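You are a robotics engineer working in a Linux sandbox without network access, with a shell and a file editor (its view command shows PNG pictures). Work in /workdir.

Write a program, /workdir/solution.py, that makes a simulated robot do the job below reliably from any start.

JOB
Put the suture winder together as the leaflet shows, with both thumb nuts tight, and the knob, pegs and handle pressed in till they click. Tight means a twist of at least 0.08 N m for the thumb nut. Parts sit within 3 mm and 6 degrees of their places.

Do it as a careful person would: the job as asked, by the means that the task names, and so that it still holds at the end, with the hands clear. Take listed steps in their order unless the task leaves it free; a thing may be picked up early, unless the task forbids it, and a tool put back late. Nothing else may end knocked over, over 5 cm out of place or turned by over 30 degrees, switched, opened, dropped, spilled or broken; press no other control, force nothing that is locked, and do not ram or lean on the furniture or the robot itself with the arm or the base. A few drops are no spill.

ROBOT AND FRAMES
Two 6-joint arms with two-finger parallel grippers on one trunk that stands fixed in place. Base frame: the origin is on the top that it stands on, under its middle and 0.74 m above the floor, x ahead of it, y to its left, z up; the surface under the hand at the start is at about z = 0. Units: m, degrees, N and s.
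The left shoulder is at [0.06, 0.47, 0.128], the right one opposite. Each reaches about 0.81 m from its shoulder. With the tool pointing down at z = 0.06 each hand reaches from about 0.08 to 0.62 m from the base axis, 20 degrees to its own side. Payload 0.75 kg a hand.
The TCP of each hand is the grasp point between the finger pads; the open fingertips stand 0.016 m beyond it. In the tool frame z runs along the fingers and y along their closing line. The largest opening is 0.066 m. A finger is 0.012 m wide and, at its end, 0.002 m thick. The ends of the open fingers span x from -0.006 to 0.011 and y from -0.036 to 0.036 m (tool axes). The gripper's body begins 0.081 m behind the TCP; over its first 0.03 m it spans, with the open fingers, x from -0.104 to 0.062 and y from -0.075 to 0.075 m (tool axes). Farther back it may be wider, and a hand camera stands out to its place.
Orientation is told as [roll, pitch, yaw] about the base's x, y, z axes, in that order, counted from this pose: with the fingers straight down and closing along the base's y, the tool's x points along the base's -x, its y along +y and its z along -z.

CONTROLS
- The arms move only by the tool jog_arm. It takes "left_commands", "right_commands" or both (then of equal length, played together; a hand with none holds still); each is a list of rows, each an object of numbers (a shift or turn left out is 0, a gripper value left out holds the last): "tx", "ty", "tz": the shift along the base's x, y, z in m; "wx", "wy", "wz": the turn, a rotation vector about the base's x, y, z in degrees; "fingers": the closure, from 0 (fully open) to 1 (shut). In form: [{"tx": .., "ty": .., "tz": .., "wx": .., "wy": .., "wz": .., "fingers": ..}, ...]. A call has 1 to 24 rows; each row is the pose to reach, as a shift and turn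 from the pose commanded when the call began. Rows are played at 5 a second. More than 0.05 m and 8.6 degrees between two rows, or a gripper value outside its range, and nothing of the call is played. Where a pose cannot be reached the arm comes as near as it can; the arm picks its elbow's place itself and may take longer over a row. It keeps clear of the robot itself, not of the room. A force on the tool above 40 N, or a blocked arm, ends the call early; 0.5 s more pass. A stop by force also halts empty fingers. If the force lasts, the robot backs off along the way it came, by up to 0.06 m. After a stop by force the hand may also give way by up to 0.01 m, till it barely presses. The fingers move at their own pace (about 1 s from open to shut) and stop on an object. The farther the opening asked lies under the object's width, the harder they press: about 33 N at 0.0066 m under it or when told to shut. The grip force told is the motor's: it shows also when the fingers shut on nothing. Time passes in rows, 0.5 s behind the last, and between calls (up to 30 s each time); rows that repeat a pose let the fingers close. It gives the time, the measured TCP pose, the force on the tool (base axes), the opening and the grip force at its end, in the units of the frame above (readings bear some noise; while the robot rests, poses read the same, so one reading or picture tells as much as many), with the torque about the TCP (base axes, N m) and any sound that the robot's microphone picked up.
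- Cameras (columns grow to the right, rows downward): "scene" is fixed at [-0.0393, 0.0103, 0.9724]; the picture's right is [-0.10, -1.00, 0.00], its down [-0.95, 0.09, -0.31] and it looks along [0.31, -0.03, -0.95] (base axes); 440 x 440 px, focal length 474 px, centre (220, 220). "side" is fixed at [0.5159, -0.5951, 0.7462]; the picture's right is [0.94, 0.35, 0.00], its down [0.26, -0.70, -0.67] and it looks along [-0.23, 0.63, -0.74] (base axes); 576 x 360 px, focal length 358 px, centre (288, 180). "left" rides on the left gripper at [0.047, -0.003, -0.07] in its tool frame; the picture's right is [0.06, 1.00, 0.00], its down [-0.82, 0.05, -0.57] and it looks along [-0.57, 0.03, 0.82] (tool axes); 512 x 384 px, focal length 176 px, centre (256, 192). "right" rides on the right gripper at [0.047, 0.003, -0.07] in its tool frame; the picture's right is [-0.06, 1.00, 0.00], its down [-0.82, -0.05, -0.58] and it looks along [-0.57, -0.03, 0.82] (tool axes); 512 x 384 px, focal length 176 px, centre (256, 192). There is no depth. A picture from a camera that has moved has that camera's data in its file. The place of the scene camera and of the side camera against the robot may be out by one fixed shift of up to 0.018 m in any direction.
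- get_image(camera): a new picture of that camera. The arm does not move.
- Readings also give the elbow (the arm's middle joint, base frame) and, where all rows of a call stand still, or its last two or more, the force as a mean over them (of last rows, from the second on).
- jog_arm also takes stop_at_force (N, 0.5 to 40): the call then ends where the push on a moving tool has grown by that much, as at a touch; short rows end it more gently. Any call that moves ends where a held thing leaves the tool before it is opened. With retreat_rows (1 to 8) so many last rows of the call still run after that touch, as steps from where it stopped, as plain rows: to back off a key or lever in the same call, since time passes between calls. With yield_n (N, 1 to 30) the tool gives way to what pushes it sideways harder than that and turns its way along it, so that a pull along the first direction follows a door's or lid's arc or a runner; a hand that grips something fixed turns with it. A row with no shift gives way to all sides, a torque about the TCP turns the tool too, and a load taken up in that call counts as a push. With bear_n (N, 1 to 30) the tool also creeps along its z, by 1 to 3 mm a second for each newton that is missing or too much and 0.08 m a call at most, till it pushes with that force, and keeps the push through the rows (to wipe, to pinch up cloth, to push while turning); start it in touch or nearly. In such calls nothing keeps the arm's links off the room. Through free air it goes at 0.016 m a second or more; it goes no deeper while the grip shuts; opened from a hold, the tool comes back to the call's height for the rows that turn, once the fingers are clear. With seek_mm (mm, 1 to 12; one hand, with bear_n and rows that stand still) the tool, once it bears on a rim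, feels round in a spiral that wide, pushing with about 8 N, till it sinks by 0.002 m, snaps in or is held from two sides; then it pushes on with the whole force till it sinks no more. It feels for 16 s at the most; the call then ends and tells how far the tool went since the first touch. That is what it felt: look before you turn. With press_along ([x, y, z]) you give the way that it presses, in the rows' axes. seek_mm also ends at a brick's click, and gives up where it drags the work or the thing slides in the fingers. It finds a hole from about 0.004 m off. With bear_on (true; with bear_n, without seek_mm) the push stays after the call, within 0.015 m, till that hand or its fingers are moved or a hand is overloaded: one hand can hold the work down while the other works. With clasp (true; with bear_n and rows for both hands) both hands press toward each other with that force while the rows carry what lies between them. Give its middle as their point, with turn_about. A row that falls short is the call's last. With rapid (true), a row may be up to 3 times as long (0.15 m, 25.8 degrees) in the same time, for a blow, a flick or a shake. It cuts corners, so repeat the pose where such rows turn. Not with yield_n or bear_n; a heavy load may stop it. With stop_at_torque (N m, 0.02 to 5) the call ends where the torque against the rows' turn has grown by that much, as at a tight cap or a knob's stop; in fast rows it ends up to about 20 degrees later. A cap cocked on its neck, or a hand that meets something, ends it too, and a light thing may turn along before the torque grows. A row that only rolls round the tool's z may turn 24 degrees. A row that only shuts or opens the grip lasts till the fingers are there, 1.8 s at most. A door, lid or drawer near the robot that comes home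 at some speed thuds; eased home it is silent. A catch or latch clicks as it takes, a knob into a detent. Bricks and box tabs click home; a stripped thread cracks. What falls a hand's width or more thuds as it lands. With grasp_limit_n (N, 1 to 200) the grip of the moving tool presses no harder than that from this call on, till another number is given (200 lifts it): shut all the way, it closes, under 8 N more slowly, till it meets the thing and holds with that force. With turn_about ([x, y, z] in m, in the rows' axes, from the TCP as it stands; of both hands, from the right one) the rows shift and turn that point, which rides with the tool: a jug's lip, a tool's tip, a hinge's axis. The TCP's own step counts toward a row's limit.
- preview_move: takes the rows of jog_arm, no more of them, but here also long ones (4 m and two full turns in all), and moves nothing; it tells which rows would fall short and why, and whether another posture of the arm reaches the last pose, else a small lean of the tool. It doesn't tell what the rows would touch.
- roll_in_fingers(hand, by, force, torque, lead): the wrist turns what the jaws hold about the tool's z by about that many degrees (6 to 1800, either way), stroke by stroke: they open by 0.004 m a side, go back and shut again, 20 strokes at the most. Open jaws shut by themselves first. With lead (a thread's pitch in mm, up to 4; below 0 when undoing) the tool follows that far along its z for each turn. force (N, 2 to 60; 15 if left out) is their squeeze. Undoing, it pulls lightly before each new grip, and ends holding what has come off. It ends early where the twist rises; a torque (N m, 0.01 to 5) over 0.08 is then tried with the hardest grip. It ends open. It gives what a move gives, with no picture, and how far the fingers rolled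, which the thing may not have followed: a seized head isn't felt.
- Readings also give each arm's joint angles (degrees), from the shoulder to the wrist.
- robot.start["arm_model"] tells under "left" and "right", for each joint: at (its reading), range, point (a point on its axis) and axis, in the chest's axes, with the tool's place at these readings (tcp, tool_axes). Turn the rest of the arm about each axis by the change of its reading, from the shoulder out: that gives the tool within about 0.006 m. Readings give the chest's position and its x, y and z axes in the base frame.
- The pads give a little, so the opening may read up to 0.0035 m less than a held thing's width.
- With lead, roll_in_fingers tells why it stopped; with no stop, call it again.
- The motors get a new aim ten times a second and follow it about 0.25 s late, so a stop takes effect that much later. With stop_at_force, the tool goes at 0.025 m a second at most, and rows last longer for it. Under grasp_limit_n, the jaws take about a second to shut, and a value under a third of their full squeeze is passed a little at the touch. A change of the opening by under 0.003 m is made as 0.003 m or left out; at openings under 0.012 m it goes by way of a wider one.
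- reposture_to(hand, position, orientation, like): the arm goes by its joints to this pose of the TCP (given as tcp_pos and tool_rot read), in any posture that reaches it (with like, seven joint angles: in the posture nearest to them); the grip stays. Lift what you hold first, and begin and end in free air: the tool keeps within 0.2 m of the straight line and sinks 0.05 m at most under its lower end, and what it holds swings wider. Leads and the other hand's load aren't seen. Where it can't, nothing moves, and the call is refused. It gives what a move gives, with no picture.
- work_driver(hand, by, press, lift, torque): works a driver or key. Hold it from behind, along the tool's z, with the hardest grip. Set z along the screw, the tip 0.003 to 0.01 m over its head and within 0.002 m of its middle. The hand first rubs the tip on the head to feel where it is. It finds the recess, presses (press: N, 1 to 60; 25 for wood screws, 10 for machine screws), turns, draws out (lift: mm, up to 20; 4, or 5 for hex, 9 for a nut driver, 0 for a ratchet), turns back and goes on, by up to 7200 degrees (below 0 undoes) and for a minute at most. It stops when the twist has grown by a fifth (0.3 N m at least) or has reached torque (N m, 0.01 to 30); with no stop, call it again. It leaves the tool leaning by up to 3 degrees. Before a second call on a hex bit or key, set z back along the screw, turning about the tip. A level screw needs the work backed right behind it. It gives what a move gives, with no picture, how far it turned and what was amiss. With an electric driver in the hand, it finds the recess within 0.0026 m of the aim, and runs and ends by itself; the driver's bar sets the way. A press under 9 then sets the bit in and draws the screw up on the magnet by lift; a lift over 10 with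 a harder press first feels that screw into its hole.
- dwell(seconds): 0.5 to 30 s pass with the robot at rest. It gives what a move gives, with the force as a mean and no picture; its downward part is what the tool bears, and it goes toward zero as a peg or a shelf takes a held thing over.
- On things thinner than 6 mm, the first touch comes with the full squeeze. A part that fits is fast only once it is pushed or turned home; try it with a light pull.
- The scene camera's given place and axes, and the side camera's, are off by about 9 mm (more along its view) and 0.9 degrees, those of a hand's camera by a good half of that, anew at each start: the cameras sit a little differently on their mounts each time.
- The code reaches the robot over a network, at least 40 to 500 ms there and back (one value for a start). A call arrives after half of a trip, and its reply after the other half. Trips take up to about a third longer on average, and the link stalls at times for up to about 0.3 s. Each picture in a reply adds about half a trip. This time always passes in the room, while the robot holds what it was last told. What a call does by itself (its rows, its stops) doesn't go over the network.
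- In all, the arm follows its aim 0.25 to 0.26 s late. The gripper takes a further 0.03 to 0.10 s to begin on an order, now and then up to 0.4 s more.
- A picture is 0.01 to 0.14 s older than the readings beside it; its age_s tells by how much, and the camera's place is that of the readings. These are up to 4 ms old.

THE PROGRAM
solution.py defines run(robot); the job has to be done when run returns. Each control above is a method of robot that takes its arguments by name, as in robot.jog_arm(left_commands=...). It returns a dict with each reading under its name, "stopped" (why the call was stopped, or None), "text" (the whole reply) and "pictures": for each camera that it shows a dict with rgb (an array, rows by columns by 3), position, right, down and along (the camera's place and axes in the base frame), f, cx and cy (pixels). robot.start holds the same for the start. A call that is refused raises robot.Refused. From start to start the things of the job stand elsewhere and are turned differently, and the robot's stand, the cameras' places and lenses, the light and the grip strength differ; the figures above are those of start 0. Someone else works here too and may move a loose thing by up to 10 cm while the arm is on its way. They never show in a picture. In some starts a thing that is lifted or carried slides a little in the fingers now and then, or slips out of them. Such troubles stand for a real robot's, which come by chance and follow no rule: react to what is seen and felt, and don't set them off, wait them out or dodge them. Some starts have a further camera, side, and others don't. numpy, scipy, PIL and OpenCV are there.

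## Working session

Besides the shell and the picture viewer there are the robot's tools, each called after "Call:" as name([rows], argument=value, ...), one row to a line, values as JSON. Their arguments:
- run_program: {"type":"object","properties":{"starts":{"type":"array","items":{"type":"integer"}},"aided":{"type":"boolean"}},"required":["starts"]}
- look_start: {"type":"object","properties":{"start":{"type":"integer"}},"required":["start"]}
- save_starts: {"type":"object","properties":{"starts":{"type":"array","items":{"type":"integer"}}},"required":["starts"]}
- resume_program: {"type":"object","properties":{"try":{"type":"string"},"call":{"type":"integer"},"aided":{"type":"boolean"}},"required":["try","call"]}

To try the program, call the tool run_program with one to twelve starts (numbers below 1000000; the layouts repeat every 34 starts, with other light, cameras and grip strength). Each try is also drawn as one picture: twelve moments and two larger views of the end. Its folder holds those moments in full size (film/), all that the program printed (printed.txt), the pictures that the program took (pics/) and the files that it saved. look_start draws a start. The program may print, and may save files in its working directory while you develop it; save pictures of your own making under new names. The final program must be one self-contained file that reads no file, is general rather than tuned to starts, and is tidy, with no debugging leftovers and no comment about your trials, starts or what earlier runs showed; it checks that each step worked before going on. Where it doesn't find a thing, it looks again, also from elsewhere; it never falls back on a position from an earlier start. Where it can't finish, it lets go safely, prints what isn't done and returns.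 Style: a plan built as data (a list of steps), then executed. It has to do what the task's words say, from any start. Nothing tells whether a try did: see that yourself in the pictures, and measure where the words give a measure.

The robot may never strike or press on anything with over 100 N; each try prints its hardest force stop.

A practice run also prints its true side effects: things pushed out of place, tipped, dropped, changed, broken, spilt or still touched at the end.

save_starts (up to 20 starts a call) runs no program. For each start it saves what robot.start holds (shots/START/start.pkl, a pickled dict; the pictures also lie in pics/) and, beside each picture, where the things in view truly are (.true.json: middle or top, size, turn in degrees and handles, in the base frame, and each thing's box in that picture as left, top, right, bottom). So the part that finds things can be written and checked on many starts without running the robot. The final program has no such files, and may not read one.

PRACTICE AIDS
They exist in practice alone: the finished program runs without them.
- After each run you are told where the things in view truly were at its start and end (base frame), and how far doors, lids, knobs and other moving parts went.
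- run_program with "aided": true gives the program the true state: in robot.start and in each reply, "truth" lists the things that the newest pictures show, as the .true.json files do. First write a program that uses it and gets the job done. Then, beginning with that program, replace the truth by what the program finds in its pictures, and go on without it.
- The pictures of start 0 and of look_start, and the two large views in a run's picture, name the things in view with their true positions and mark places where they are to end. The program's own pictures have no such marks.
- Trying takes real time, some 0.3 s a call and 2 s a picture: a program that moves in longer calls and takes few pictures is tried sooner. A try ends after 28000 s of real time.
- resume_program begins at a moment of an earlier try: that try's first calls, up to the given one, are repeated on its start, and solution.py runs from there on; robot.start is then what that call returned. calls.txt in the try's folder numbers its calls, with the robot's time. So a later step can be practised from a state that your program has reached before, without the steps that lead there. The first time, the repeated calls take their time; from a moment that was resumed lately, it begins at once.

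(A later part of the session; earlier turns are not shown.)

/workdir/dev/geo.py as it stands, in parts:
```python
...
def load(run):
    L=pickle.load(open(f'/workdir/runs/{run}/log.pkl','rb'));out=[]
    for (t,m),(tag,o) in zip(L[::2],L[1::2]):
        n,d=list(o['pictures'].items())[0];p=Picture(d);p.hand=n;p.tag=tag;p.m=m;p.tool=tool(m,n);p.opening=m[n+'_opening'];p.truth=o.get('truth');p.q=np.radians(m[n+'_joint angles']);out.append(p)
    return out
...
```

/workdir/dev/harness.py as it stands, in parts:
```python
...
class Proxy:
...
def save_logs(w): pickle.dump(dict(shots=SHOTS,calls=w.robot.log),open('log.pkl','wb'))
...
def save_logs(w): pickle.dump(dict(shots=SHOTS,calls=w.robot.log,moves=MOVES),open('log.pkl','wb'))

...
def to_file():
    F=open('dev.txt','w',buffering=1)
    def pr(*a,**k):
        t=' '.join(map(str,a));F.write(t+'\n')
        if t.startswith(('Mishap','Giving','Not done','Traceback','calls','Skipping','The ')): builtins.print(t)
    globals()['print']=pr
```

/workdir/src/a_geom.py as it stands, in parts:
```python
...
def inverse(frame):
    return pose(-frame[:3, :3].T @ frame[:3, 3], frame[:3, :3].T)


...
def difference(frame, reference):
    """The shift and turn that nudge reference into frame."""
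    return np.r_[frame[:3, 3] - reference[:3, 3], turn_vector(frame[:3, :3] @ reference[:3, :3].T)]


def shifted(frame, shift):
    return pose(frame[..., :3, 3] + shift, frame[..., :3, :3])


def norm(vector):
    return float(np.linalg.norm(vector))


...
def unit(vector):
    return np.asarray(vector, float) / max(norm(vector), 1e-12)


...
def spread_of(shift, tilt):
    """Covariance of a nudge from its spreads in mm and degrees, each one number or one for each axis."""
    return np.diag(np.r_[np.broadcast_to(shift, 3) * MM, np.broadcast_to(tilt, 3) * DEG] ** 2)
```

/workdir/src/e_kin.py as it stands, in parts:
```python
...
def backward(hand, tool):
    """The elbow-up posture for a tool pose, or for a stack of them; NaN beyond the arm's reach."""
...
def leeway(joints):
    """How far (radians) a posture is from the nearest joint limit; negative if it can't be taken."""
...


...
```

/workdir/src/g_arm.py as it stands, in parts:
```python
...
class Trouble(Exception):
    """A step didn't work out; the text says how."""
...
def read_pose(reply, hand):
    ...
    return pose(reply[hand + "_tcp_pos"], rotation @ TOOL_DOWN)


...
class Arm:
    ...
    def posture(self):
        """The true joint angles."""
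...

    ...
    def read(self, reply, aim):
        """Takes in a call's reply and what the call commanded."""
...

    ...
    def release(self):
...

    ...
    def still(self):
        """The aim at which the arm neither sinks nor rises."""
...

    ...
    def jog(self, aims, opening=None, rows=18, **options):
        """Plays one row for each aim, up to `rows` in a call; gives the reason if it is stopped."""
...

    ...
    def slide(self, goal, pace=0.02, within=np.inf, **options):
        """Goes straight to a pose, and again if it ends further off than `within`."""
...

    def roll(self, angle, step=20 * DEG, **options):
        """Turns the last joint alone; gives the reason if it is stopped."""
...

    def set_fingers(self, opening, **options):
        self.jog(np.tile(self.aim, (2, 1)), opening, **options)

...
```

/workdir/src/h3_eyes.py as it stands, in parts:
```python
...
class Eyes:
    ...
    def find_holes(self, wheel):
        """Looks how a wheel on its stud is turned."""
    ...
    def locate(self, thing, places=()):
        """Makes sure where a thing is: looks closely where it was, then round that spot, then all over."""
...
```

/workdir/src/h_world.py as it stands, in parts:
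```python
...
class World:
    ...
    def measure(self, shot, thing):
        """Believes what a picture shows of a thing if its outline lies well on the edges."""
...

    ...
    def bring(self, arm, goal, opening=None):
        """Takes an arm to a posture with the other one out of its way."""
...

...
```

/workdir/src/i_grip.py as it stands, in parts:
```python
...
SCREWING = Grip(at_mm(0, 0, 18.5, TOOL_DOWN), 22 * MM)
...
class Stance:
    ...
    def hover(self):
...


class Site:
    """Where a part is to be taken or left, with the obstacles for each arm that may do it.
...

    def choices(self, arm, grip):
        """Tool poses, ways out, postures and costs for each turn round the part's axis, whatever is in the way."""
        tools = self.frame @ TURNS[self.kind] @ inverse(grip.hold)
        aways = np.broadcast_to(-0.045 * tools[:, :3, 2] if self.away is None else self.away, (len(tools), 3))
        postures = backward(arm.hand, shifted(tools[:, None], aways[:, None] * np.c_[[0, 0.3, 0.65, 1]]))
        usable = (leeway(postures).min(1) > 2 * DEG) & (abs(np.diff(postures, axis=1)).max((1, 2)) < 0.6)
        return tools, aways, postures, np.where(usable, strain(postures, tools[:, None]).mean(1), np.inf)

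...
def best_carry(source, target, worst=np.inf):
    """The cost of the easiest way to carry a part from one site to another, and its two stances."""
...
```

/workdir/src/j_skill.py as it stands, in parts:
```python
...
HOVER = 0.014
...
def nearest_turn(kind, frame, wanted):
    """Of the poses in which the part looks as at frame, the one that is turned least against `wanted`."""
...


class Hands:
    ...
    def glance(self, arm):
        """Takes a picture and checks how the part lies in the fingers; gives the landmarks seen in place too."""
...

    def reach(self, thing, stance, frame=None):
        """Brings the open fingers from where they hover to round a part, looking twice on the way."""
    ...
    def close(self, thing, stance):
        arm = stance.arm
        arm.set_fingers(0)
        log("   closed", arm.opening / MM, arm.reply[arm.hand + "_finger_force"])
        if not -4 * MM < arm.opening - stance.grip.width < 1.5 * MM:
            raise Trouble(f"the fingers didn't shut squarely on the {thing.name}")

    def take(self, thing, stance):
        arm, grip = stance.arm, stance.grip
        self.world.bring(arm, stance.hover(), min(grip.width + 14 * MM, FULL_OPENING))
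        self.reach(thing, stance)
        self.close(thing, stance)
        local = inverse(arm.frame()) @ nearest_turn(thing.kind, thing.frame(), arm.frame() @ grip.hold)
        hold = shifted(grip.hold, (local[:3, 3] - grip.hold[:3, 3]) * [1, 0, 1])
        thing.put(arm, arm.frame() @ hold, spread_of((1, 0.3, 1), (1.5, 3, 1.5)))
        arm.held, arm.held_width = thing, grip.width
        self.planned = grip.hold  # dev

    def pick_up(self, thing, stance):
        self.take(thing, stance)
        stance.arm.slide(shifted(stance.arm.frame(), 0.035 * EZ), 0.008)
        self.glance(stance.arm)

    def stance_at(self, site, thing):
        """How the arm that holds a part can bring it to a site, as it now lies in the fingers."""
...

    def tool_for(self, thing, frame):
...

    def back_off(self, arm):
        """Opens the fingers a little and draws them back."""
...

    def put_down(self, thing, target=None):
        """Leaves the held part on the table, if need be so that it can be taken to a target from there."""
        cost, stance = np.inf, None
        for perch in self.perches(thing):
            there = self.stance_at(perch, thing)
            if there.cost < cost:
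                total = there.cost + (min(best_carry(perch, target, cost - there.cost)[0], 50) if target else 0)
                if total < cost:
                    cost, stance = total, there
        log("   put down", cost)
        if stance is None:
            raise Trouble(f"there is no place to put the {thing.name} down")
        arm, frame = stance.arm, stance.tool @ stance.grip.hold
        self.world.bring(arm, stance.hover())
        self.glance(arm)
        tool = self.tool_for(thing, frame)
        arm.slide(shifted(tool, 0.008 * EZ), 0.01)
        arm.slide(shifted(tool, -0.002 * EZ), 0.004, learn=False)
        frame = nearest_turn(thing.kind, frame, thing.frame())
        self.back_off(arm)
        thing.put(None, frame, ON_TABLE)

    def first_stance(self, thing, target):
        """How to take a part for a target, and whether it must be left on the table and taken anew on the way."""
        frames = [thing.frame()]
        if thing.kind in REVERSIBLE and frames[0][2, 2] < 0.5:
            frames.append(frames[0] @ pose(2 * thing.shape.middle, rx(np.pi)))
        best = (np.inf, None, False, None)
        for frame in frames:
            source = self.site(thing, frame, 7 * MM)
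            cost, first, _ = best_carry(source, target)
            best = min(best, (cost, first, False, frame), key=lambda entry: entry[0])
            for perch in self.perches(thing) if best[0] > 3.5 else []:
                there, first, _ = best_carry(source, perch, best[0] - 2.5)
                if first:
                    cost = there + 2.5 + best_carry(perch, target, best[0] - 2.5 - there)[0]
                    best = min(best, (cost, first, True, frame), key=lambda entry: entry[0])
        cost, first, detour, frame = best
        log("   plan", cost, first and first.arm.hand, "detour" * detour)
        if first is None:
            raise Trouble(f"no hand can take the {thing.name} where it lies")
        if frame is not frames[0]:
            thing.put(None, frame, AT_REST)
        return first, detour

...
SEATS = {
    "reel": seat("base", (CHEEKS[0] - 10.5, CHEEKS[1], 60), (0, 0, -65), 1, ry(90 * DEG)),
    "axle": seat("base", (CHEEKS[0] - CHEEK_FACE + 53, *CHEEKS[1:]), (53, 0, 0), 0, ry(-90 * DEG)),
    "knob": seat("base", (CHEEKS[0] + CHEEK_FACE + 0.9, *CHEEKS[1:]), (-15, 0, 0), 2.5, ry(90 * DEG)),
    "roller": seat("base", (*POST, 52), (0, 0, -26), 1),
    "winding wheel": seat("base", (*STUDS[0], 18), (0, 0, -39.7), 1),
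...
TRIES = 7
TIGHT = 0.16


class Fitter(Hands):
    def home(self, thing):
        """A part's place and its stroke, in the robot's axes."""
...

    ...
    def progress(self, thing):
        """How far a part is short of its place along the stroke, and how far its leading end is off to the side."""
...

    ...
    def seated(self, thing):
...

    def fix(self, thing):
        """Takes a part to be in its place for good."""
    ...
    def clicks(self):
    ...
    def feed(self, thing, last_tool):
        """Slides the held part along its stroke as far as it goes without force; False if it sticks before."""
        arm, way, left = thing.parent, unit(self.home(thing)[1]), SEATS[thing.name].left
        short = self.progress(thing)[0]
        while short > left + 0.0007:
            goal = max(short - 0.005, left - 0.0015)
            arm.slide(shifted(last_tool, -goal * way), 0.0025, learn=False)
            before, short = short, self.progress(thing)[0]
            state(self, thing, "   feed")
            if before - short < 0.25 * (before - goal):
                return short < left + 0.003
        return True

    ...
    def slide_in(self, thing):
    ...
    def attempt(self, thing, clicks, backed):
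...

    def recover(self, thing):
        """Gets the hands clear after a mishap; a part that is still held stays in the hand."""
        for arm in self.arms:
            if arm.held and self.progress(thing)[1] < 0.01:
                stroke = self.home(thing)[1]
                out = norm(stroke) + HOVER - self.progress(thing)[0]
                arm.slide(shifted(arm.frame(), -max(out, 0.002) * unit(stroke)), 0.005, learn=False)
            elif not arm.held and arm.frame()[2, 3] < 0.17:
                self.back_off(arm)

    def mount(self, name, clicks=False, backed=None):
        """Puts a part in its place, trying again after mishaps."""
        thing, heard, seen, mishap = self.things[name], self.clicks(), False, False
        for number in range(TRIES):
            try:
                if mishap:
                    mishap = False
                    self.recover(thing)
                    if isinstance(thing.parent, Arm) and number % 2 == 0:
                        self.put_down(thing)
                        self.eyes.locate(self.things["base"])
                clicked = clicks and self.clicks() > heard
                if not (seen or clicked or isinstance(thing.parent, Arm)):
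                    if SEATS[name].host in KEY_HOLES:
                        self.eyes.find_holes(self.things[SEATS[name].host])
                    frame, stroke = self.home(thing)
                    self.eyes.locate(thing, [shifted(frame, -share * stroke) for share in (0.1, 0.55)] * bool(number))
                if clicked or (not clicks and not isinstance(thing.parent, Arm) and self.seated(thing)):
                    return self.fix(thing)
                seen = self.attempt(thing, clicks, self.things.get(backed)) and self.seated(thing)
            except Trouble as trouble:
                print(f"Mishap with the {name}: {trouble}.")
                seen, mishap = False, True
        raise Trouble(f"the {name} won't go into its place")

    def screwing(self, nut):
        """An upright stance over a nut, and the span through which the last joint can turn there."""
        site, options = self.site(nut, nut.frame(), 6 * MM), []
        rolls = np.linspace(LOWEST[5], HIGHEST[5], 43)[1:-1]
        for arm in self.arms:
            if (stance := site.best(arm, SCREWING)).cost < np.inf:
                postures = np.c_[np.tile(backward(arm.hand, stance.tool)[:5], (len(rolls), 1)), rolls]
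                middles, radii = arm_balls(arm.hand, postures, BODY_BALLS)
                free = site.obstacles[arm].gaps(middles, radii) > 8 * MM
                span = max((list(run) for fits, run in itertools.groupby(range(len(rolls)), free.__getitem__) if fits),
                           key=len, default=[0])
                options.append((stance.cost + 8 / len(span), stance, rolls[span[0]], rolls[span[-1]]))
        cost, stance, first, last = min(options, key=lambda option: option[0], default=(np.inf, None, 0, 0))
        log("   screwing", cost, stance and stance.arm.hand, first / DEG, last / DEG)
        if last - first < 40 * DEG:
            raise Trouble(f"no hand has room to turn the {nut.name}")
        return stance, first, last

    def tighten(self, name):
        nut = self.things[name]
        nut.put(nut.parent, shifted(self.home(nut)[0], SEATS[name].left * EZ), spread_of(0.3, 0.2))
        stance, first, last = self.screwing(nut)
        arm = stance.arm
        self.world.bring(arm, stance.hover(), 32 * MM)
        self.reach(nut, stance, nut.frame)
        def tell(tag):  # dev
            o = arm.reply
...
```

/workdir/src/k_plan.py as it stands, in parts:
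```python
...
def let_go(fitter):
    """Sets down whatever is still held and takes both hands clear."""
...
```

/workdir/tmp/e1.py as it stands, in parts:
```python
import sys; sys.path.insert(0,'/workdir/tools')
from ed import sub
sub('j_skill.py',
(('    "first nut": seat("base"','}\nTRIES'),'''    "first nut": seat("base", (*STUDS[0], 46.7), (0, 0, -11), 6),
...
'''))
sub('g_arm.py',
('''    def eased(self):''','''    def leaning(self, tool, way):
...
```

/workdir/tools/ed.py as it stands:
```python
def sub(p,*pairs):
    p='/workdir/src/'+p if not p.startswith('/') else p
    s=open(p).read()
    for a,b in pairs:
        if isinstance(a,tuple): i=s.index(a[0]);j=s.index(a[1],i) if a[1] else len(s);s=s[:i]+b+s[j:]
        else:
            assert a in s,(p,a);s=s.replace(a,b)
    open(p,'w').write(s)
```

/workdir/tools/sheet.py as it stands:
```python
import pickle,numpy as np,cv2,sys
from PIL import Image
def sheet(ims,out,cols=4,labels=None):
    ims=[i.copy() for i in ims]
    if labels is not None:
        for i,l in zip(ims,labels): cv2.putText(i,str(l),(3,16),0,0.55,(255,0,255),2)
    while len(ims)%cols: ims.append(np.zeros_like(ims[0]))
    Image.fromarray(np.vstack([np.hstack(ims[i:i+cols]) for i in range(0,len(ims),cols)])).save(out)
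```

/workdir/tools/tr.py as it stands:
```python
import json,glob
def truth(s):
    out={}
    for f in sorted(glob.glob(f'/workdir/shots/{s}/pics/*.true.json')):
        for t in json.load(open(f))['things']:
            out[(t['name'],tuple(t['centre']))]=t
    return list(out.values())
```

View /workdir/tmp/a.png

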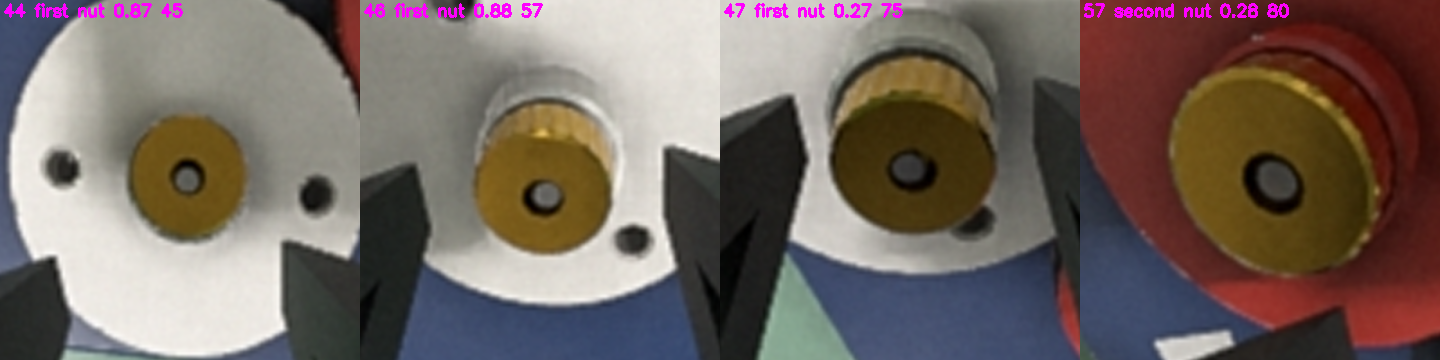

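```bash
cd /workdir
cat > tmp/e2.py <<'EOF'
import sys; sys.path.insert(0,'/workdir/tools')
from ed import sub
sub('j_skill.py',
(('    def take(self','    def pick_up'),'''    def hold(self, thing, stance):
        """Shuts the fingers on a part, which goes with the hand from then on."""
        arm, grip = stance.arm, stance.grip
        self.close(thing, stance)
        local = inverse(arm.frame()) @ nearest_turn(thing.kind, thing.frame(), arm.frame() @ grip.hold)
        hold = shifted(grip.hold, (local[:3, 3] - grip.hold[:3, 3]) * [1, 0, 1])
        thing.put(arm, arm.frame() @ hold, spread_of((1, 0.3, 1), (1.5, 3, 1.5)))
        arm.held, arm.held_width = thing, grip.width
        self.planned = grip.hold  # dev

    def take(self, thing, stance):
        self.world.bring(stance.arm, stance.hover(), min(stance.grip.width + 14 * MM, FULL_OPENING))
        self.reach(thing, stance)
        self.hold(thing, stance)

'''),
('        arm.set_fingers(0)\n        log','        arm.set_fingers(0)\n        log'),
(('    def put_down(self','    def first_stance'),'''    def put_down(self, thing, target=None):
        """Leaves the held part on the table, if need be so that it can be taken to a target from there."""
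        cost, stance, perches = np.inf, None, list(self.perches(thing))
        for gap in (0.0025, 0.006, 0.012):
            for perch in perches if stance is None else ():
                there = self.stance_at(perch.raised(gap), thing)
                if there.cost < cost:
                    total = there.cost + (min(best_carry(perch, target, cost - there.cost)[0], 50) if target else 0)
                    if total < cost:
                        cost, stance, frame, drop = total, there, perch.frame, gap - 0.0045
        log("   put down", cost)
        if stance is None:
            raise Trouble(f"there is no place to put the {thing.name} down")
        arm = stance.arm
        self.world.bring(arm, stance.hover())
        self.glance(arm)
        tool = self.tool_for(thing, frame)
        arm.slide(shifted(tool, (drop + 0.01) * EZ), 0.01)
        arm.slide(shifted(tool, drop * EZ), 0.004, learn=False)
        frame = nearest_turn(thing.kind, frame, thing.frame())
        self.back_off(arm)
        thing.put(None, frame, ON_TABLE)

'''),
('TIGHT = 0.16\n','PITCH, TIGHT = 1 * MM, 0.14\n'),
('''        while short > left + 0.0007:
            goal = max(short - 0.005, left - 0.0015)
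''','''        while short > left - 0.002:
            goal = max(short - 0.005, left - 0.004)
'''),
(('    def recover(self','    def screwing'),'''    def recover(self, thing):
        """Gets the hands clear after a mishap; a part that is still held stays in the hand."""
        for arm in self.arms:
            if arm.held and self.progress(thing)[1] < 0.01:
                stroke = self.home(thing)[1]
                out = norm(stroke) + HOVER - self.progress(thing)[0]
                arm.slide(shifted(arm.frame(), -max(out, 0.002) * unit(stroke)), 0.005, learn=False)
            elif not arm.held and arm.frame()[2, 3] < 0.17:
                self.back_off(arm)

    def excuse(self, thing, trouble):
        """Tells of a mishap and gets clear of it."""
        print(f"Mishap with the {thing.name}: {trouble}.")
        try:
            self.recover(thing)
        except Trouble as further:
            print(f"And then: {further}.")

    def mount(self, name, clicks=False, backed=None):
        """Puts a part in its place, trying again after mishaps."""
        thing, heard, seen, mishaps = self.things[name], self.clicks(), False, 0
        for number in range(TRIES):
            try:
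                if isinstance(thing.parent, Arm) and mishaps % 2 == 0:
                    self.put_down(thing)
                    self.eyes.locate(self.things["base"])
                clicked = clicks and self.clicks() > heard
                if not (seen or clicked or isinstance(thing.parent, Arm)):
                    if SEATS[name].host in KEY_HOLES:
                        self.eyes.find_holes(self.things[SEATS[name].host])
                    frame, stroke = self.home(thing)
                    self.eyes.locate(thing, [shifted(frame, -share * stroke) for share in (0.1, 0.55)] * bool(number))
                if clicked or (not clicks and not isinstance(thing.parent, Arm) and self.seated(thing)):
                    return self.fix(thing)
                seen = self.attempt(thing, clicks, self.things.get(backed)) and self.seated(thing)
            except Trouble as trouble:
                self.excuse(thing, trouble)
                seen, mishaps = False, mishaps + 1
        raise Trouble(f"the {name} won't go into its place")

'''),
(('    def tighten(self',None),'''    def gauge(self, nut, arm):
        """Looks how high a nut is on its stud."""
        nut.put(self.things["base"], shifted(self.home(nut)[0], 0.003 * EZ), spread_of((0.3, 0.3, 4), 0.3))
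        seen = self.world.measure(self.glance(arm)[0], nut)
        log("   gauge", seen, self.progress(nut)[0] / MM, tru(self.world, nut.name))
        if not seen:
            raise Trouble(f"the {nut.name} isn't on its stud")
        return self.progress(nut)[0]

    def round_nut(self, nut, arm, height):
        """Centres the open fingers on a nut that is some way up its stud."""
        middle = shifted(self.home(nut)[0], max(height, 0.001) * EZ)
        tool = nearest_turn(nut.kind, middle, arm.frame() @ SCREWING.hold) @ inverse(SCREWING.hold)
        if norm(difference(tool, arm.frame())[:3]) > 1.5 * MM:
            arm.slide(tool, 0.008, 1.5 * MM)

    def firm(self, arm):
        """Turns on by a few degrees; whether the twist holds at well over what is asked for."""
        twists = []
        for _ in range(5):
            arm.roll(2 * DEG)
            twists.append(arm.reply[arm.hand + "_ft_torque"][2])
            log("   firm", twists[-1], (arm.aim - arm.joints)[5] / DEG, arm.force, arm.opening / MM)
            if sum(twist > TIGHT for twist in twists) == 2:
                return True
        return False

    def spin_down(self, nut, stance, first, last):
        """Turns a nut stroke by stroke; whether it gets tight by the time that it must be down."""
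        arm = stance.arm
        height = self.gauge(nut, arm)
        while height > -0.002:
            arm.roll(first - arm.posture()[5])
            self.round_nut(nut, arm, height)
            self.close(nut, stance)
            tight = arm.roll(last - first - 10 * DEG, stop_at_torque=0.08) and self.firm(arm)
            height -= PITCH * max(arm.posture()[5] - first, 90 * DEG) / (2 * np.pi)
            log("   stroke", height / MM, tight)
            arm.set_fingers(SCREWING.width + 10 * MM)
            if tight:
                return True
        return False

    def restart(self, nut, stance):
        """Lifts a nut that has slid past the start of the thread and lowers it till it catches."""
        arm = stance.arm
        height = self.gauge(nut, arm)
        self.round_nut(nut, arm, height)
        self.hold(nut, stance)
        arm.slide(shifted(arm.frame(), (SEATS[nut.name].left + 0.002 - height) * EZ), 0.003, 0.0015, learn=False)
        self.slide_in(nut)
        arm.release()
        arm.set_fingers(SCREWING.width + 10 * MM)

    def screw(self, nut):
        stance, first, last = self.screwing(nut)
        arm = stance.arm
        self.world.bring(arm, stance.hover(), SCREWING.width + 10 * MM)
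        self.gauge(nut, arm)
        arm.slide(shifted(nearest_turn(nut.kind, nut.frame(), stance.tool @ SCREWING.hold) @ inverse(SCREWING.hold),
                          0.016 * EZ), 0.01)
        for _ in range(3):
            if self.spin_down(nut, stance, first, last):
                break
            self.restart(nut, stance)
        else:
            raise Trouble(f"the {nut.name} turns without getting tight")
        self.back_off(arm)
        if self.gauge(nut, arm) > 0.0025:
            raise Trouble(f"the {nut.name} jams before it is down")

    def tighten(self, name):
        """Screws a nut down till it is tight, trying again after mishaps."""
        nut = self.things[name]
        for number in range(4):
            try:
                if number:
                    self.eyes.locate(self.things["base"])
                    self.mount(name)
                self.screw(nut)
                return self.fix(nut)
            except Trouble as trouble:
                self.excuse(nut, trouble)
        raise Trouble(f"the {name} won't get tight")
'''))
sub('i_grip.py',('''    def choices(self, arm, grip):''','''    def raised(self, height):
        return Site(self.kind, shifted(self.frame, height * EZ), self.obstacles, self.slack, self.away)

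    def choices(self, arm, grip):'''))
sub('g_arm.py',('''        self.jog(np.tile(self.aim, (2, 1)), opening, **options)''','''        self.jog(np.tile(self.still(), (2, 1)), opening, **options)'''))
EOF
python3 tmp/e2.py
cat > dev/opts.py <<'EOF'
PLAN=[p for p in PLAN if p[1] in('winding wheel','first nut','second nut','first peg','second peg','crank wheel','handle')]
TRIES=4
_feed=Fitter.feed
ONCE=[]
def feed(self,thing,last):
    if thing.name=='first nut' and not ONCE:
        ONCE.append(1);thing.parent.slide(shifted(last,0.0085*EZ),0.0025,learn=False);return True
    return _feed(self,thing,last)
Fitter.feed=feed
EOF
```

```text
(no output)
```

Call:
run_program(starts=[3], aided=true)

```text
start 3: the program ran to its end; ended at 652 s after 410 calls; force stops 0; side effects: none; picture: runs/026_start3/film.png
truly, at the start (base frame, m): winder base middle [0.345, 0.009, 0.04], turned -85.0 degrees; yellow line reel middle [0.428, 0.32, 0.055], turned -55.0 degrees; reel axle middle [0.339, 0.351, 0.022], turned -175.0 degrees; guide roller middle [0.198, -0.123, 0.01], turned 66.0 degrees; winding wheel middle [0.453, -0.228, 0.014], turned -114.0 degrees; crank wheel middle [0.497, -0.383, 0.014], turned -15.0 degrees; axle knob middle [0.336, 0.277, 0.022], turned 176.0 degrees; thumb nut middle [0.118, -0.277, 0.006], turned -16.0 degrees; thumb nut middle [0.342, -0.224, 0.006], turned 110.0 degrees; winding peg middle [0.217, -0.191, 0.038], turned -63.0 degrees; winding peg middle [0.237, -0.231, 0.038], turned -63.0 degrees; crank handle middle [0.386, -0.359, 0.008], turned -80.0 degrees; peg block middle [0.237, -0.231, 0.009], turned -63.0 degrees; leaflet middle [0.633, -0.008, 0.133], turned -89.0 degrees; spool rest middle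 [0.388, 0.322, 0.017], turned -94.0 degrees
truly, at the end (base frame, m): winder base middle [0.345, 0.009, 0.04], turned -85.0 degrees; yellow line reel middle [0.428, 0.32, 0.055], turned -55.0 degrees; reel axle middle [0.339, 0.351, 0.022], turned -175.0 degrees; guide roller middle [0.198, -0.123, 0.01], turned 66.0 degrees; winding wheel middle [0.313, -0.023, 0.032], turned 94.0 degrees; crank wheel middle [0.366, -0.081, 0.032], turned -86.0 degrees; axle knob middle [0.336, 0.277, 0.022], turned 176.0 degrees; thumb nut middle [0.365, -0.082, 0.053], turned 71.0 degrees; thumb nut middle [0.313, -0.024, 0.053], turned 17.0 degrees; winding peg middle [0.311, 0.006, 0.053], turned -57.0 degrees; winding peg middle [0.315, -0.052, 0.052], turned 166.0 degrees; crank handle middle [0.367, -0.106, 0.043], turned -89.0 degrees; spool rest middle [0.388, 0.322, 0.017], turned -94.0 degrees; peg block middle [0.236, -0.234, 0.009], turned -62.0 degrees
Mishap with the second nut: the second nut isn't on its stud.
calls 410 shots 92 real 335 cpu 51
```

```bash
cd /workdir; cut -c1-200 runs/026_start3/dev.txt | sed -n '/== mount first nut/,$p'
```

```text
== mount first nut call 107 shot 34 t 207 real 112
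find first nut 1 [(1.76,[345,-225,6])]
   seated? [-47.13 201.97] 0.2
   plan 0.5 right 
   reach ((0.85), (0.85)) ['base', 'block']
   reach ((0.82), (0.84)) ['base']
   closed 20.4 32.8
   in hand ((0.8), (0.8)) [-0.54  0.12  0.47 -0.05 -2.51  0.01] ['base']
   in hand ((0.84), (0.84)) [-0.6   0.08  0.56  0.31 -2.1   0.02] ['base']
   in hand ((0.67), (0.71)) [-0.53  0.06  0.44  0.5  -1.03  0.01] ['base']
   seated? [9.43 0.64] 1.16
find first nut 1 [(1.96,[315,-25,54]),(1.88,[315,-25,59]),(1.86,[316,-25,62])]
   seated? [1.16 1.55] 0.0
Done: mount the first nut.
== tighten first nut call 130 shot 42 t 234 real 127
   screwing 0.62 right -160.0 160.0
   gauge True 5.29 (array([ 30.01, -37.29,  59.23]), 7.0)
   gauge True 5.48 (array([ 30.01, -37.29,  59.23]), 7.0)
   closed 20.6 32.4
   stroke 4.63 None
   closed 20.6 32.8
   stroke 3.77 None
   closed 20.6 33.3
   stroke 2.91 None
   closed 20.6 33.1
   stroke 2.05 None
   closed 20.6 32.8
   stroke 1.19 None
   closed 20.6 32.7
   stroke 0.33 None
   closed 20.8 33.2
   stroke -0.53 None
   closed 20.6 33.2
   firm 0.11 0.54 [-1.2 -1.8  0.4] 20.6
   firm 0.15 0.79 [-3.  -5.  -0.2] 20.6
   firm 0.15 0.69 [-2.8 -5.3  0. ] 20.6
   stroke -0.78 True
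   gauge True 1.01 (array([ 29.93, -37.26,  53.23]), 17.0)
Done: tighten the first nut.
== mount second nut call 192 shot 45 t 333 real 173
find second nut 1 [(1.85,[120,-279,6])]
   seated? [-47.46 315.7 ] 0.17
   plan 0.98 right 
   reach ((0.73), (0.73)) ['base', 'block']
   reach ((0.67), (0.64)) ['base', 'block']
   closed 20.7 33.0
   in hand ((0.78), (0.8)) [-1.08 -0.29  1.12  0.42 -0.48  0.11] ['base', 'block']
   in hand ((0.85), (0.85)) [-1.34 -0.15  0.44  0.43 -0.81  0.12] ['base']
   in hand ((0.74), (0.75)) [-2.44 -0.12  1.12  1.   -2.73  0.59] ['base']
   feed short 5.6 off 1.1 F [-1. -0.  6.] op 20.8 
   feed short 5.5 off 1.1 F [-1.  4. 17.] op 20.8 
   seated? [6.93 0.32] 0.16
   seated? [6.93 0.32] 0.16
Done: mount the second nut.
== tighten second nut call 215 shot 52 t 365 real 190
   screwing 0.59 right -160.0 160.0
   gauge True 6.45 (array([92.23,  9.61, 59.29]), 79.0)
   gauge True 5.73 (array([92.23,  9.62, 59.3 ]), 79.0)
   closed 20.8 33.1
   stroke 4.87 None
   closed 20.7 33.5
   stroke 4.01 None
   closed 20.6 32.9
   stroke 3.14 None
   closed 20.6 32.8
   stroke 2.29 None
   closed 20.6 33.2
   stroke 1.42 None
   closed 20.6 33.3
   stroke 0.56 None
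   closed 20.6 33.4
   stroke -0.3 None
   closed 20.8 33.0
   firm 0.11 0.59 [-0.1  1.   0.3] 20.6
   firm 0.15 0.65 [1.4 2.3 0.5] 20.6
   firm 0.14 0.8 [2.8 2.3 0. ] 20.6
   firm 0.16 0.77 [-0.9 -1.8  0.3] 20.6
   stroke -0.55 True
   gauge False 3.0 (array([92.19,  9.66, 53.3 ]), 71.0)
Mishap with the second nut: the second nut isn't on its stud.
find base 1 [(1.85,[347,8,40])]
  twins [1.55, 1.06]
== mount second nut call 285 shot 56 t 477 real 235
find second nut 1 [(1.84,[368,-82,55])]
   seated? [2.99 0.52] 0.0
   screwing 0.59 right -160.0 160.0
   gauge True 0.78 (array([92.2 , 10.11, 53.47]), 71.0)
   gauge True 0.79 (array([92.11, 10.06, 53.48]), 71.0)
   closed 20.7 33.0
   firm 0.17 0.73 [6.2 7.3 2.9] 20.8
   firm 0.15 0.85 [6.  6.5 2.7] 20.8
   stroke 0.54 True
   gauge True -0.79 (array([92.07, 10.21, 53.42]), 71.0)
Done: tighten the second nut.
== mount handle call 304 shot 60 t 501 real 245
find handle 1 [(1.87,[387,-362,7])]
  twins [1.57, 1.26]
   plan 6.12 right detour
   reach 0.98 []
   reach 0.98 []
   closed 14.5 33.1
   in hand 0.99 [-0.47 -0.17  0.48  0.05  2.54  0.43] []
   put down 2.59
   in hand 0.99 [-0.29 -0.17  0.28  0.05  2.8   0.45] ['base', 'block']
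find handle 1 [(1.91,[370,-235,8])]
  twins [1.61, 1.22]
   plan 2.29 right 
   reach 1.0 ['base', 'block']
   reach 1.0 ['base', 'block']
   closed 14.5 32.7
   in hand ((0.82), (0.81)) [-0.94 -0.6  -1.14  0.57 -0.21  0.76] ['base', 'block']
   in hand 0.91 [-1.17 -0.38 -0.99  0.39 -0.56  0.38] ['base']
   in hand 0.97 [-1.54 -0.21 -1.08  0.27 -1.28  0.07] ['base']
   feed short 4.6 off 1.2 F [-10.  -4.   2.] op 14.5 
   feed short -0.3 off 0.1 F [2. 2. 3.] op 14.5 
   press 4 0 short -1.0 off 0.4 F [3. 0. 8.] op 14.5 
   press 8 0 short -1.3 off 0.6 F [ 2.  2. 10.] op 14.5 
   press 12 1 short -1.8 off 0.8 F [4. 5. 9.] op 14.5 
   in hand ((0.81), (0.81)) [-1.82 -0.09 -1.03  0.19 -1.46 -0.27] ['base']
   square up -6.67
   seated? [1.39 0.66] 1.23
Done: mount the handle.
== mount first peg call 350 shot 74 t 574 real 292
find first peg 1 [(2.1,[219,-192,38]),(2.09,[219,-192,38]),(0.38,[262,-271,38])]
   plan 0.39 right 
   reach ((0.38), (0.38)) ['base', 'rest', 'block']
   reach ((0.63), (0.63)) ['base', 'rest', 'block']
   closed 5.6 33.3
   in hand ((0.37), (0.35)) [-0.69  0.    0.09  0.    0.    0.  ] ['base', 'block']
   in hand ((0.47), (0.49)) [-0.69  0.    0.09  0.    0.    0.  ] ['base']
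   in hand ((0.51), (0.51)) [-0.45  0.26  0.04 -0.53  0.15  0.  ] ['base']
   feed short 6.3 off 0.6 F [-5. -8.  3.] op 5.6 
   feed short 4.0 off 0.4 F [ 2.  4. 11.] op 5.6 
   feed short 3.8 off 0.4 F [-3. -6.  7.] op 5.6 
   press 4 1 short 2.1 off 0.7 F [ 5. 11. 13.] op 5.6 
   press 8 2 short -0.6 off 0.4 F [-1. -3.  7.] op 5.6 
   in hand ((0.5), (0.48)) [-0.5   0.27 -0.05 -0.55 -0.16 -0.  ] ['base']
   square up -1.36
   seated? [-1.04  1.22] 1.41
Done: mount the first peg.
== mount second peg call 377 shot 83 t 609 real 310
find second peg 1 [(1.95,[238,-234,38]),(1.94,[239,-234,38]),(0.36,[263,-268,38])]
   plan 0.33 right 
   reach ((0.67), (0.68)) ['base', 'block']
   reach ((0.7), (0.72)) ['base', 'block']
   closed 5.6 32.7
   in hand ((0.4), (0.36)) [-0.4   0.    0.33  0.    0.    0.  ] ['base', 'block']
   in hand ((0.43), (0.41)) [-0.4   0.    0.33  0.    0.    0.  ] ['base']
   in hand ((0.46), (0.45)) [-0.4   0.    0.33  0.    0.    0.  ] ['base']
   feed short 8.2 off 1.0 F [2. 2. 6.] op 5.6 
   feed short 6.1 off 0.9 F [-1. -0.  7.] op 5.6 
   feed short 4.9 off 1.3 F [2. 5. 8.] op 5.6 
   press 4 2 short 4.0 off 1.3 F [3. 3. 9.] op 5.6 
   press 8 2 short 3.2 off 1.3 F [-2. -2.  9.] op 5.6 
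   press 12 2 short 0.0 off 1.2 F [ 3.  6. 10.] op 5.6 
   press 16 3 short -1.5 off 1.3 F [ 2.  3. 14.] op 5.6 
   in hand ((0.47), (0.48)) [-0.4   0.    0.33  0.    0.    0.  ] ['base']
   square up 0.61
Done: mount the second peg.
calls 410 shots 92 real 335 cpu 51
```

```bash
cd /workdir; cat > tmp/e3.py <<'EOF'
import sys; sys.path.insert(0,'/workdir/tools')
from ed import sub
sub('j_skill.py',
('''        """Looks how high a nut is on its stud."""''','''        """Looks how high a nut is on its stud; if that can't be made out, takes it to be at the thread's start."""'''),
('''        if not seen:
            raise Trouble(f"the {nut.name} isn't on its stud")
        return self.progress(nut)[0]
''','''        return self.progress(nut)[0] if seen else SEATS[nut.name].left
'''),
('''            if tight:
                return True
''','''            if tight and height > 0.0025:
                raise Trouble(f"the {nut.name} jams before it is down")
            if tight:
                return True
'''),
('''            if self.spin_down(nut, stance, first, last):
                break
            self.restart(nut, stance)
        else:
            raise Trouble(f"the {nut.name} turns without getting tight")
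        self.back_off(arm)
        if self.gauge(nut, arm) > 0.0025:
            raise Trouble(f"the {nut.name} jams before it is down")
''','''            if self.spin_down(nut, stance, first, last):
                return self.back_off(arm)
            self.restart(nut, stance)
        raise Trouble(f"the {nut.name} turns without getting tight")
'''))
EOF
python3 tmp/e3.py
cat > dev/opts.py <<'EOF'
TRIES=4
EOF
cat > dev/main.py <<'EOF'
import traceback
_run=run
_World=World
LAST={}
def run(robot):
    to_file();r=Proxy(robot);t0=time.time()
    class W(_World):
        def __init__(s,rb): super().__init__(rb);LAST['w']=s
    globals()['World']=W
    depth=[0]
    for m in('mount','tighten'):
        def wrap_(f):
            def g(self,name,**k):
                r.tag=name;log('==',f.__name__,name,'call',r.n,'shot',len(SHOTS),'t %.0f'%r.time,'real %.0f'%(time.time()-t0))
                depth[0]+=1
                try: f(self,name,**k)
                except Trouble as t:
                    if depth[0]>1: raise
                    print('Giving (dev goes on):',t);let_go(self)
                finally: depth[0]-=1
            return g
        setattr(Fitter,m,wrap_(getattr(Fitter,m)))
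    try: _run(r)
    except Exception: print(traceback.format_exc()[-1500:])
    finally:
        save_logs(LAST['w']);print('calls',r.n,'shots',len(SHOTS),'real %.0f cpu %.0f'%(time.time()-t0,time.process_time()))
if os.path.exists('/workdir/dev/opts.py'): exec(open('/workdir/dev/opts.py').read())
EOF
df -h /workdir | tail -1; du -sh runs
```

```text
/dev/vda        252G  2.8G   79G   4% /
1.2G	runs
```

Call:
run_program(starts=[0,2,12], aided=true)

```text
start 0: the program ran to its end; ended at 1 s after 1 calls; force stops 0; side effects: none; picture: runs/027_start0/film.png
truly, at the start (base frame, m): winder base middle [0.284, 0.02, 0.04], turned -157.0 degrees; yellow line reel middle [0.413, 0.284, 0.055], turned -42.0 degrees; reel axle middle [0.32, 0.295, 0.022], turned -162.0 degrees; guide roller middle [0.21, 0.256, 0.01], turned 73.0 degrees; winding wheel middle [0.402, -0.301, 0.014], turned -75.0 degrees; crank wheel middle [0.21, -0.365, 0.014], turned -91.0 degrees; axle knob middle [0.333, 0.221, 0.022], turned -171.0 degrees; thumb nut middle [0.139, -0.276, 0.006], turned 112.0 degrees; thumb nut middle [0.406, -0.205, 0.006], turned 65.0 degrees; winding peg middle [0.307, -0.191, 0.038], turned -93.0 degrees; winding peg middle [0.304, -0.236, 0.038], turned -93.0 degrees; crank handle middle [0.226, -0.227, 0.008], turned 171.0 degrees; spool rest middle [0.374, 0.277, 0.017], turned -81.0 degrees; peg block middle [0.304, -0.236, 0.009], turned -93.0 degrees; leaflet middle [0.631, -0.013, 0.133], turned -90.0 degrees
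truly, at the end (base frame, m): winder base middle [0.284, 0.02, 0.04], turned -157.0 degrees; yellow line reel middle [0.413, 0.284, 0.055], turned -42.0 degrees; reel axle middle [0.32, 0.295, 0.022], turned -162.0 degrees; guide roller middle [0.21, 0.256, 0.01], turned 73.0 degrees; winding wheel middle [0.402, -0.301, 0.014], turned -75.0 degrees; crank wheel middle [0.21, -0.365, 0.014], turned -91.0 degrees; axle knob middle [0.333, 0.221, 0.022], turned -171.0 degrees; thumb nut middle [0.139, -0.276, 0.006], turned 112.0 degrees; thumb nut middle [0.406, -0.205, 0.006], turned 65.0 degrees; winding peg middle [0.307, -0.191, 0.038], turned -93.0 degrees; winding peg middle [0.304, -0.236, 0.038], turned -93.0 degrees; crank handle middle [0.226, -0.227, 0.008], turned 171.0 degrees; peg block middle [0.304, -0.236, 0.009], turned -93.0 degrees; spool rest middle [0.374, 0.277, 0.017], turned -81.0 degrees; leaflet middle [0.631, -0.013, 0.133], turned -90.0 degrees
  r = _umath_linalg.det(a, signature=signature)
Traceback (most recent call last):
  File "<string>", line 23, in run
  File "/workdir/src/k_plan.py", line 37, in run
    fitter.eyes.look_round()
    ~~~~~~~~~~~~~~~~~~~~~~^^
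  File "/workdir/src/h3_eyes.py", line 49, in look_round
    arm.take_aim(backward(arm.hand, shifted(tool, max(0.33 - tool[2, 3], 0) * EZ)))
    ~~~~~~~~~~~~^^^^^^^^^^^^^^^^^^^^^^^^^^^^^^^^^^^^^^^^^^^^^^^^^^^^^^^^^^^^^^^^^^^
  File "/workdir/src/g_arm.py", line 108, in take_aim
    angles = Rotation.from_matrix(tool[:3, :3] @ TOOL_DOWN).as_euler("xyz", degrees=True)
             ~~~~~~~~~~~~~~~~~~~~^^^^^^^^^^^^^^^^^^^^^^^^^^
  File "scipy/spatial/transform/_rotation.pyx", line 1159, in scipy.spatial.transform._rotation.Rotation.from_matrix
numpy.linalg.LinAlgError: SVD did not converge

calls 1 shots 0 real 0 cpu 0

start 2: the program ran to its end; ended at 2 s after 1 calls; force stops 0; side effects: none; picture: runs/027_start2/film.png
truly, at the start (base frame, m): winder base middle [0.314, -0.003, 0.04], turned -86.0 degrees; yellow line reel middle [0.328, 0.254, 0.055], turned -48.0 degrees; reel axle middle [0.237, 0.275, 0.022], turned -168.0 degrees; guide roller middle [0.155, 0.317, 0.01], turned 47.0 degrees; winding wheel middle [0.374, -0.419, 0.014], turned -110.0 degrees; crank wheel middle [0.063, -0.12, 0.014], turned -155.0 degrees; axle knob middle [0.242, 0.201, 0.022], turned -177.0 degrees; thumb nut middle [0.129, -0.252, 0.006], turned 11.0 degrees; thumb nut middle [0.581, -0.297, 0.006], turned -111.0 degrees; winding peg middle [0.41, -0.215, 0.038], turned -92.0 degrees; winding peg middle [0.408, -0.26, 0.038], turned -92.0 degrees; crank handle middle [0.218, -0.219, 0.008], turned -113.0 degrees; spool rest middle [0.288, 0.252, 0.017], turned -87.0 degrees; leaflet middle [0.532, 0.105, 0.133], turned -91.0 degrees; peg block middle [0.408, -0.26, 0.009], turned -92.0 degrees
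truly, at the end (base frame, m): winder base middle [0.314, -0.003, 0.04], turned -86.0 degrees; yellow line reel middle [0.328, 0.254, 0.055], turned -48.0 degrees; reel axle middle [0.237, 0.275, 0.022], turned -168.0 degrees; guide roller middle [0.155, 0.317, 0.01], turned 47.0 degrees; winding wheel middle [0.374, -0.419, 0.014], turned -110.0 degrees; crank wheel middle [0.063, -0.12, 0.014], turned -155.0 degrees; axle knob middle [0.242, 0.201, 0.022], turned -177.0 degrees; thumb nut middle [0.129, -0.252, 0.006], turned 11.0 degrees; thumb nut middle [0.581, -0.297, 0.006], turned -111.0 degrees; winding peg middle [0.41, -0.215, 0.038], turned -92.0 degrees; winding peg middle [0.408, -0.26, 0.038], turned -92.0 degrees; crank handle middle [0.218, -0.219, 0.008], turned -113.0 degrees; leaflet middle [0.532, 0.105, 0.133], turned -91.0 degrees; peg block middle [0.408, -0.26, 0.009], turned -92.0 degrees; spool rest middle [0.288, 0.252, 0.017], turned -87.0 degrees
  r = _umath_linalg.det(a, signature=signature)
Traceback (most recent call last):
  File "<string>", line 23, in run
  File "/workdir/src/k_plan.py", line 37, in run
    fitter.eyes.look_round()
    ~~~~~~~~~~~~~~~~~~~~~~^^
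  File "/workdir/src/h3_eyes.py", line 49, in look_round
    arm.take_aim(backward(arm.hand, shifted(tool, max(0.33 - tool[2, 3], 0) * EZ)))
    ~~~~~~~~~~~~^^^^^^^^^^^^^^^^^^^^^^^^^^^^^^^^^^^^^^^^^^^^^^^^^^^^^^^^^^^^^^^^^^^
  File "/workdir/src/g_arm.py", line 108, in take_aim
    angles = Rotation.from_matrix(tool[:3, :3] @ TOOL_DOWN).as_euler("xyz", degrees=True)
             ~~~~~~~~~~~~~~~~~~~~^^^^^^^^^^^^^^^^^^^^^^^^^^
  File "scipy/spatial/transform/_rotation.pyx", line 1159, in scipy.spatial.transform._rotation.Rotation.from_matrix
numpy.linalg.LinAlgError: SVD did not converge

calls 1 shots 0 real 1 cpu 0

start 12: the program ran to its end; ended at 1 s after 1 calls; force stops 0; side effects: none; picture: runs/027_start12/film.png
truly, at the start (base frame, m): winder base middle [0.422, 0.057, 0.04], turned 90.0 degrees; yellow line reel middle [0.444, 0.34, 0.055], turned -61.0 degrees; reel axle middle [0.36, 0.381, 0.022], turned 179.0 degrees; guide roller middle [0.195, 0.094, 0.01], turned -179.0 degrees; winding wheel middle [0.455, -0.18, 0.014], turned 104.0 degrees; crank wheel middle [0.5, -0.339, 0.014], turned 76.0 degrees; axle knob middle [0.348, 0.307, 0.022], turned 170.0 degrees; thumb nut middle [0.111, -0.16, 0.006], turned -12.0 degrees; thumb nut middle [0.218, -0.157, 0.006], turned 162.0 degrees; winding peg middle [0.329, -0.144, 0.038], turned -89.0 degrees; winding peg middle [0.329, -0.189, 0.038], turned -89.0 degrees; crank handle middle [0.273, 0.002, 0.008], turned -26.0 degrees; peg block middle [0.329, -0.189, 0.009], turned -89.0 degrees; spool rest middle [0.404, 0.347, 0.017], turned -100.0 degrees; leaflet middle [0.63, 0.036, 0.133], turned -89.0 degrees
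truly, at the end (base frame, m): winder base middle [0.422, 0.057, 0.04], turned 90.0 degrees; yellow line reel middle [0.444, 0.34, 0.055], turned -61.0 degrees; reel axle middle [0.36, 0.381, 0.022], turned 179.0 degrees; guide roller middle [0.195, 0.094, 0.01], turned -179.0 degrees; winding wheel middle [0.455, -0.18, 0.014], turned 104.0 degrees; crank wheel middle [0.5, -0.339, 0.014], turned 76.0 degrees; axle knob middle [0.348, 0.307, 0.022], turned 170.0 degrees; thumb nut middle [0.111, -0.16, 0.006], turned -12.0 degrees; thumb nut middle [0.218, -0.157, 0.006], turned 162.0 degrees; winding peg middle [0.329, -0.144, 0.038], turned -89.0 degrees; winding peg middle [0.329, -0.189, 0.038], turned -89.0 degrees; crank handle middle [0.273, 0.002, 0.008], turned -26.0 degrees; peg block middle [0.329, -0.189, 0.009], turned -89.0 degrees; leaflet middle [0.63, 0.036, 0.133], turned -89.0 degrees; spool rest middle [0.404, 0.347, 0.017], turned -100.0 degrees
  r = _umath_linalg.det(a, signature=signature)
Traceback (most recent call last):
  File "<string>", line 23, in run
  File "/workdir/src/k_plan.py", line 37, in run
    fitter.eyes.look_round()
    ~~~~~~~~~~~~~~~~~~~~~~^^
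  File "/workdir/src/h3_eyes.py", line 49, in look_round
    arm.take_aim(backward(arm.hand, shifted(tool, max(0.33 - tool[2, 3], 0) * EZ)))
    ~~~~~~~~~~~~^^^^^^^^^^^^^^^^^^^^^^^^^^^^^^^^^^^^^^^^^^^^^^^^^^^^^^^^^^^^^^^^^^^
  File "/workdir/src/g_arm.py", line 108, in take_aim
    angles = Rotation.from_matrix(tool[:3, :3] @ TOOL_DOWN).as_euler("xyz", degrees=True)
             ~~~~~~~~~~~~~~~~~~~~^^^^^^^^^^^^^^^^^^^^^^^^^^
  File "scipy/spatial/transform/_rotation.pyx", line 1159, in scipy.spatial.transform._rotation.Rotation.from_matrix
numpy.linalg.LinAlgError: SVD did not converge

calls 1 shots 0 real 0 cpu 0
```

```bash
cd /workdir; cat > tmp/t2.py <<'EOF'
exec(open('/workdir/dev/lib.py').read())
for s in range(34):
    S=pickle.load(open(f'/workdir/shots/{s}/start.pkl','rb'));out=[]
    for h in SIDES:
        T=read_pose(S,h);up=max(.33-T[2,3],0)*EZ;back=unit((SHOULDERS[h]-T[:3,3])*[1,1,0])
        k=next((k for k in range(12) if leeway(backward(h,shifted(T,up+k*.02*back)))>2*DEG),None)
        out.append(((T[:3,3]/MM).round().astype(int).tolist(),np.round(S[h+'_tool_rot']).astype(int).tolist(),k))
    print(s,*out)
EOF
python3 tmp/t2.py; rm -rf runs/027_*; du -sh runs/* | sort -h | tail -5
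```

```text
0 ([346, 235, 232], [0, 0, 0], 0) ([282, -67, 273], [-1, 0, 0], 2)
1 ([294, 198, 300], [0, 0, 0], 0) ([282, -69, 277], [0, 0, 0], 2)
2 ([338, 248, 232], [0, 0, 0], 0) ([347, -71, 230], [-1, 0, 0], 4)
3 ([277, 88, 273], [1, 0, 0], 1) ([327, -136, 229], [-1, 0, 0], 1)
4 ([329, 132, 230], [1, 0, 0], 1) ([328, -132, 231], [0, 0, 0], 1)
5 ([324, 143, 230], [1, 0, 0], 0) ([321, -150, 231], [0, 0, 0], 0)
6 ([318, 158, 231], [0, 0, 0], 0) ([344, -83, 230], [0, 0, 0], 3)
7 ([311, 170, 232], [0, 0, 0], 0) ([336, -110, 231], [0, 0, 0], 2)
8 ([342, 94, 229], [1, 0, 0], 3) ([325, -140, 230], [-1, 0, 0], 1)
9 ([306, 179, 289], [0, 0, 0], 0) ([277, -86, 265], [-1, 0, 0], 1)
10 ([345, 79, 230], [1, 0, 0], 4) ([365, -280, 264], [0, 0, 0], 0)
11 ([281, 74, 272], [1, 0, 0], 2) ([321, -151, 231], [0, 0, 0], 0)
12 ([342, 241, 232], [0, 0, 0], 0) ([348, -66, 229], [-1, 0, 0], 4)
13 ([324, 143, 230], [1, 0, 0], 0) ([312, -168, 230], [0, 0, 0], 0)
14 ([298, 192, 269], [0, 0, 0], 0) ([346, -76, 230], [0, 0, 0], 4)
15 ([323, 146, 231], [1, 0, 0], 0) ([327, -135, 253], [0, 0, 0], 1)
16 ([331, 256, 283], [0, 0, 0], 0) ([341, -95, 229], [-1, 1, 0], 3)
17 ([349, 63, 230], [1, 0, 0], 4) ([354, -223, 232], [0, 0, 0], 0)
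18 ([339, 100, 230], [1, 0, 0], 3) ([303, -185, 300], [0, 0, 0], 0)
19 ([290, 203, 286], [0, 0, 0], 0) ([348, -68, 229], [-1, 0, 0], 4)
20 ([324, 144, 230], [1, 0, 0], 0) ([325, -141, 277], [0, 0, 0], 0)
21 ([309, 173, 274], [0, 0, 0], 0) ([330, -130, 256], [-1, 0, 0], 1)
22 ([321, 149, 230], [0, 0, 0], 0) ([344, -82, 229], [0, 0, 0], 3)
23 ([330, 130, 230], [1, 0, 0], 1) ([330, -128, 231], [0, 0, 0], 1)
24 ([301, 188, 272], [0, 0, 0], 0) ([342, -93, 229], [-1, 0, 0], 3)
25 ([332, 256, 270], [0, 0, 0], 0) ([290, -12, 229], [-1, 0, 0], 5)
26 ([338, 108, 270], [0, 0, 0], 2) ([319, -154, 231], [0, 0, 0], 0)
27 ([388, 312, 230], [0, 0, 0], 0) ([352, -42, 228], [-1, 0, 0], 5)
28 ([326, 139, 231], [0, 0, 0], 1) ([341, -95, 230], [0, 0, 0], 3)
29 ([310, 171, 231], [0, 0, 0], 0) ([333, -120, 230], [0, 1, 0], 2)
30 ([327, 137, 250], [0, 0, 0], 1) ([340, -99, 229], [0, 0, 0], 3)
31 ([278, 220, 326], [0, 0, 0], 0) ([353, -37, 230], [-1, 0, 0], 5)
32 ([341, 242, 231], [0, 0, 0], 0) ([347, -72, 229], [-1, 0, 0], 4)
33 ([330, 128, 231], [0, 0, 0], 1) ([327, -137, 230], [-1, 0, 0], 1)
84M	runs/009_start17
87M	runs/009_start24
93M	runs/024_start3
97M	runs/026_start3
146M	runs/022_start3
```

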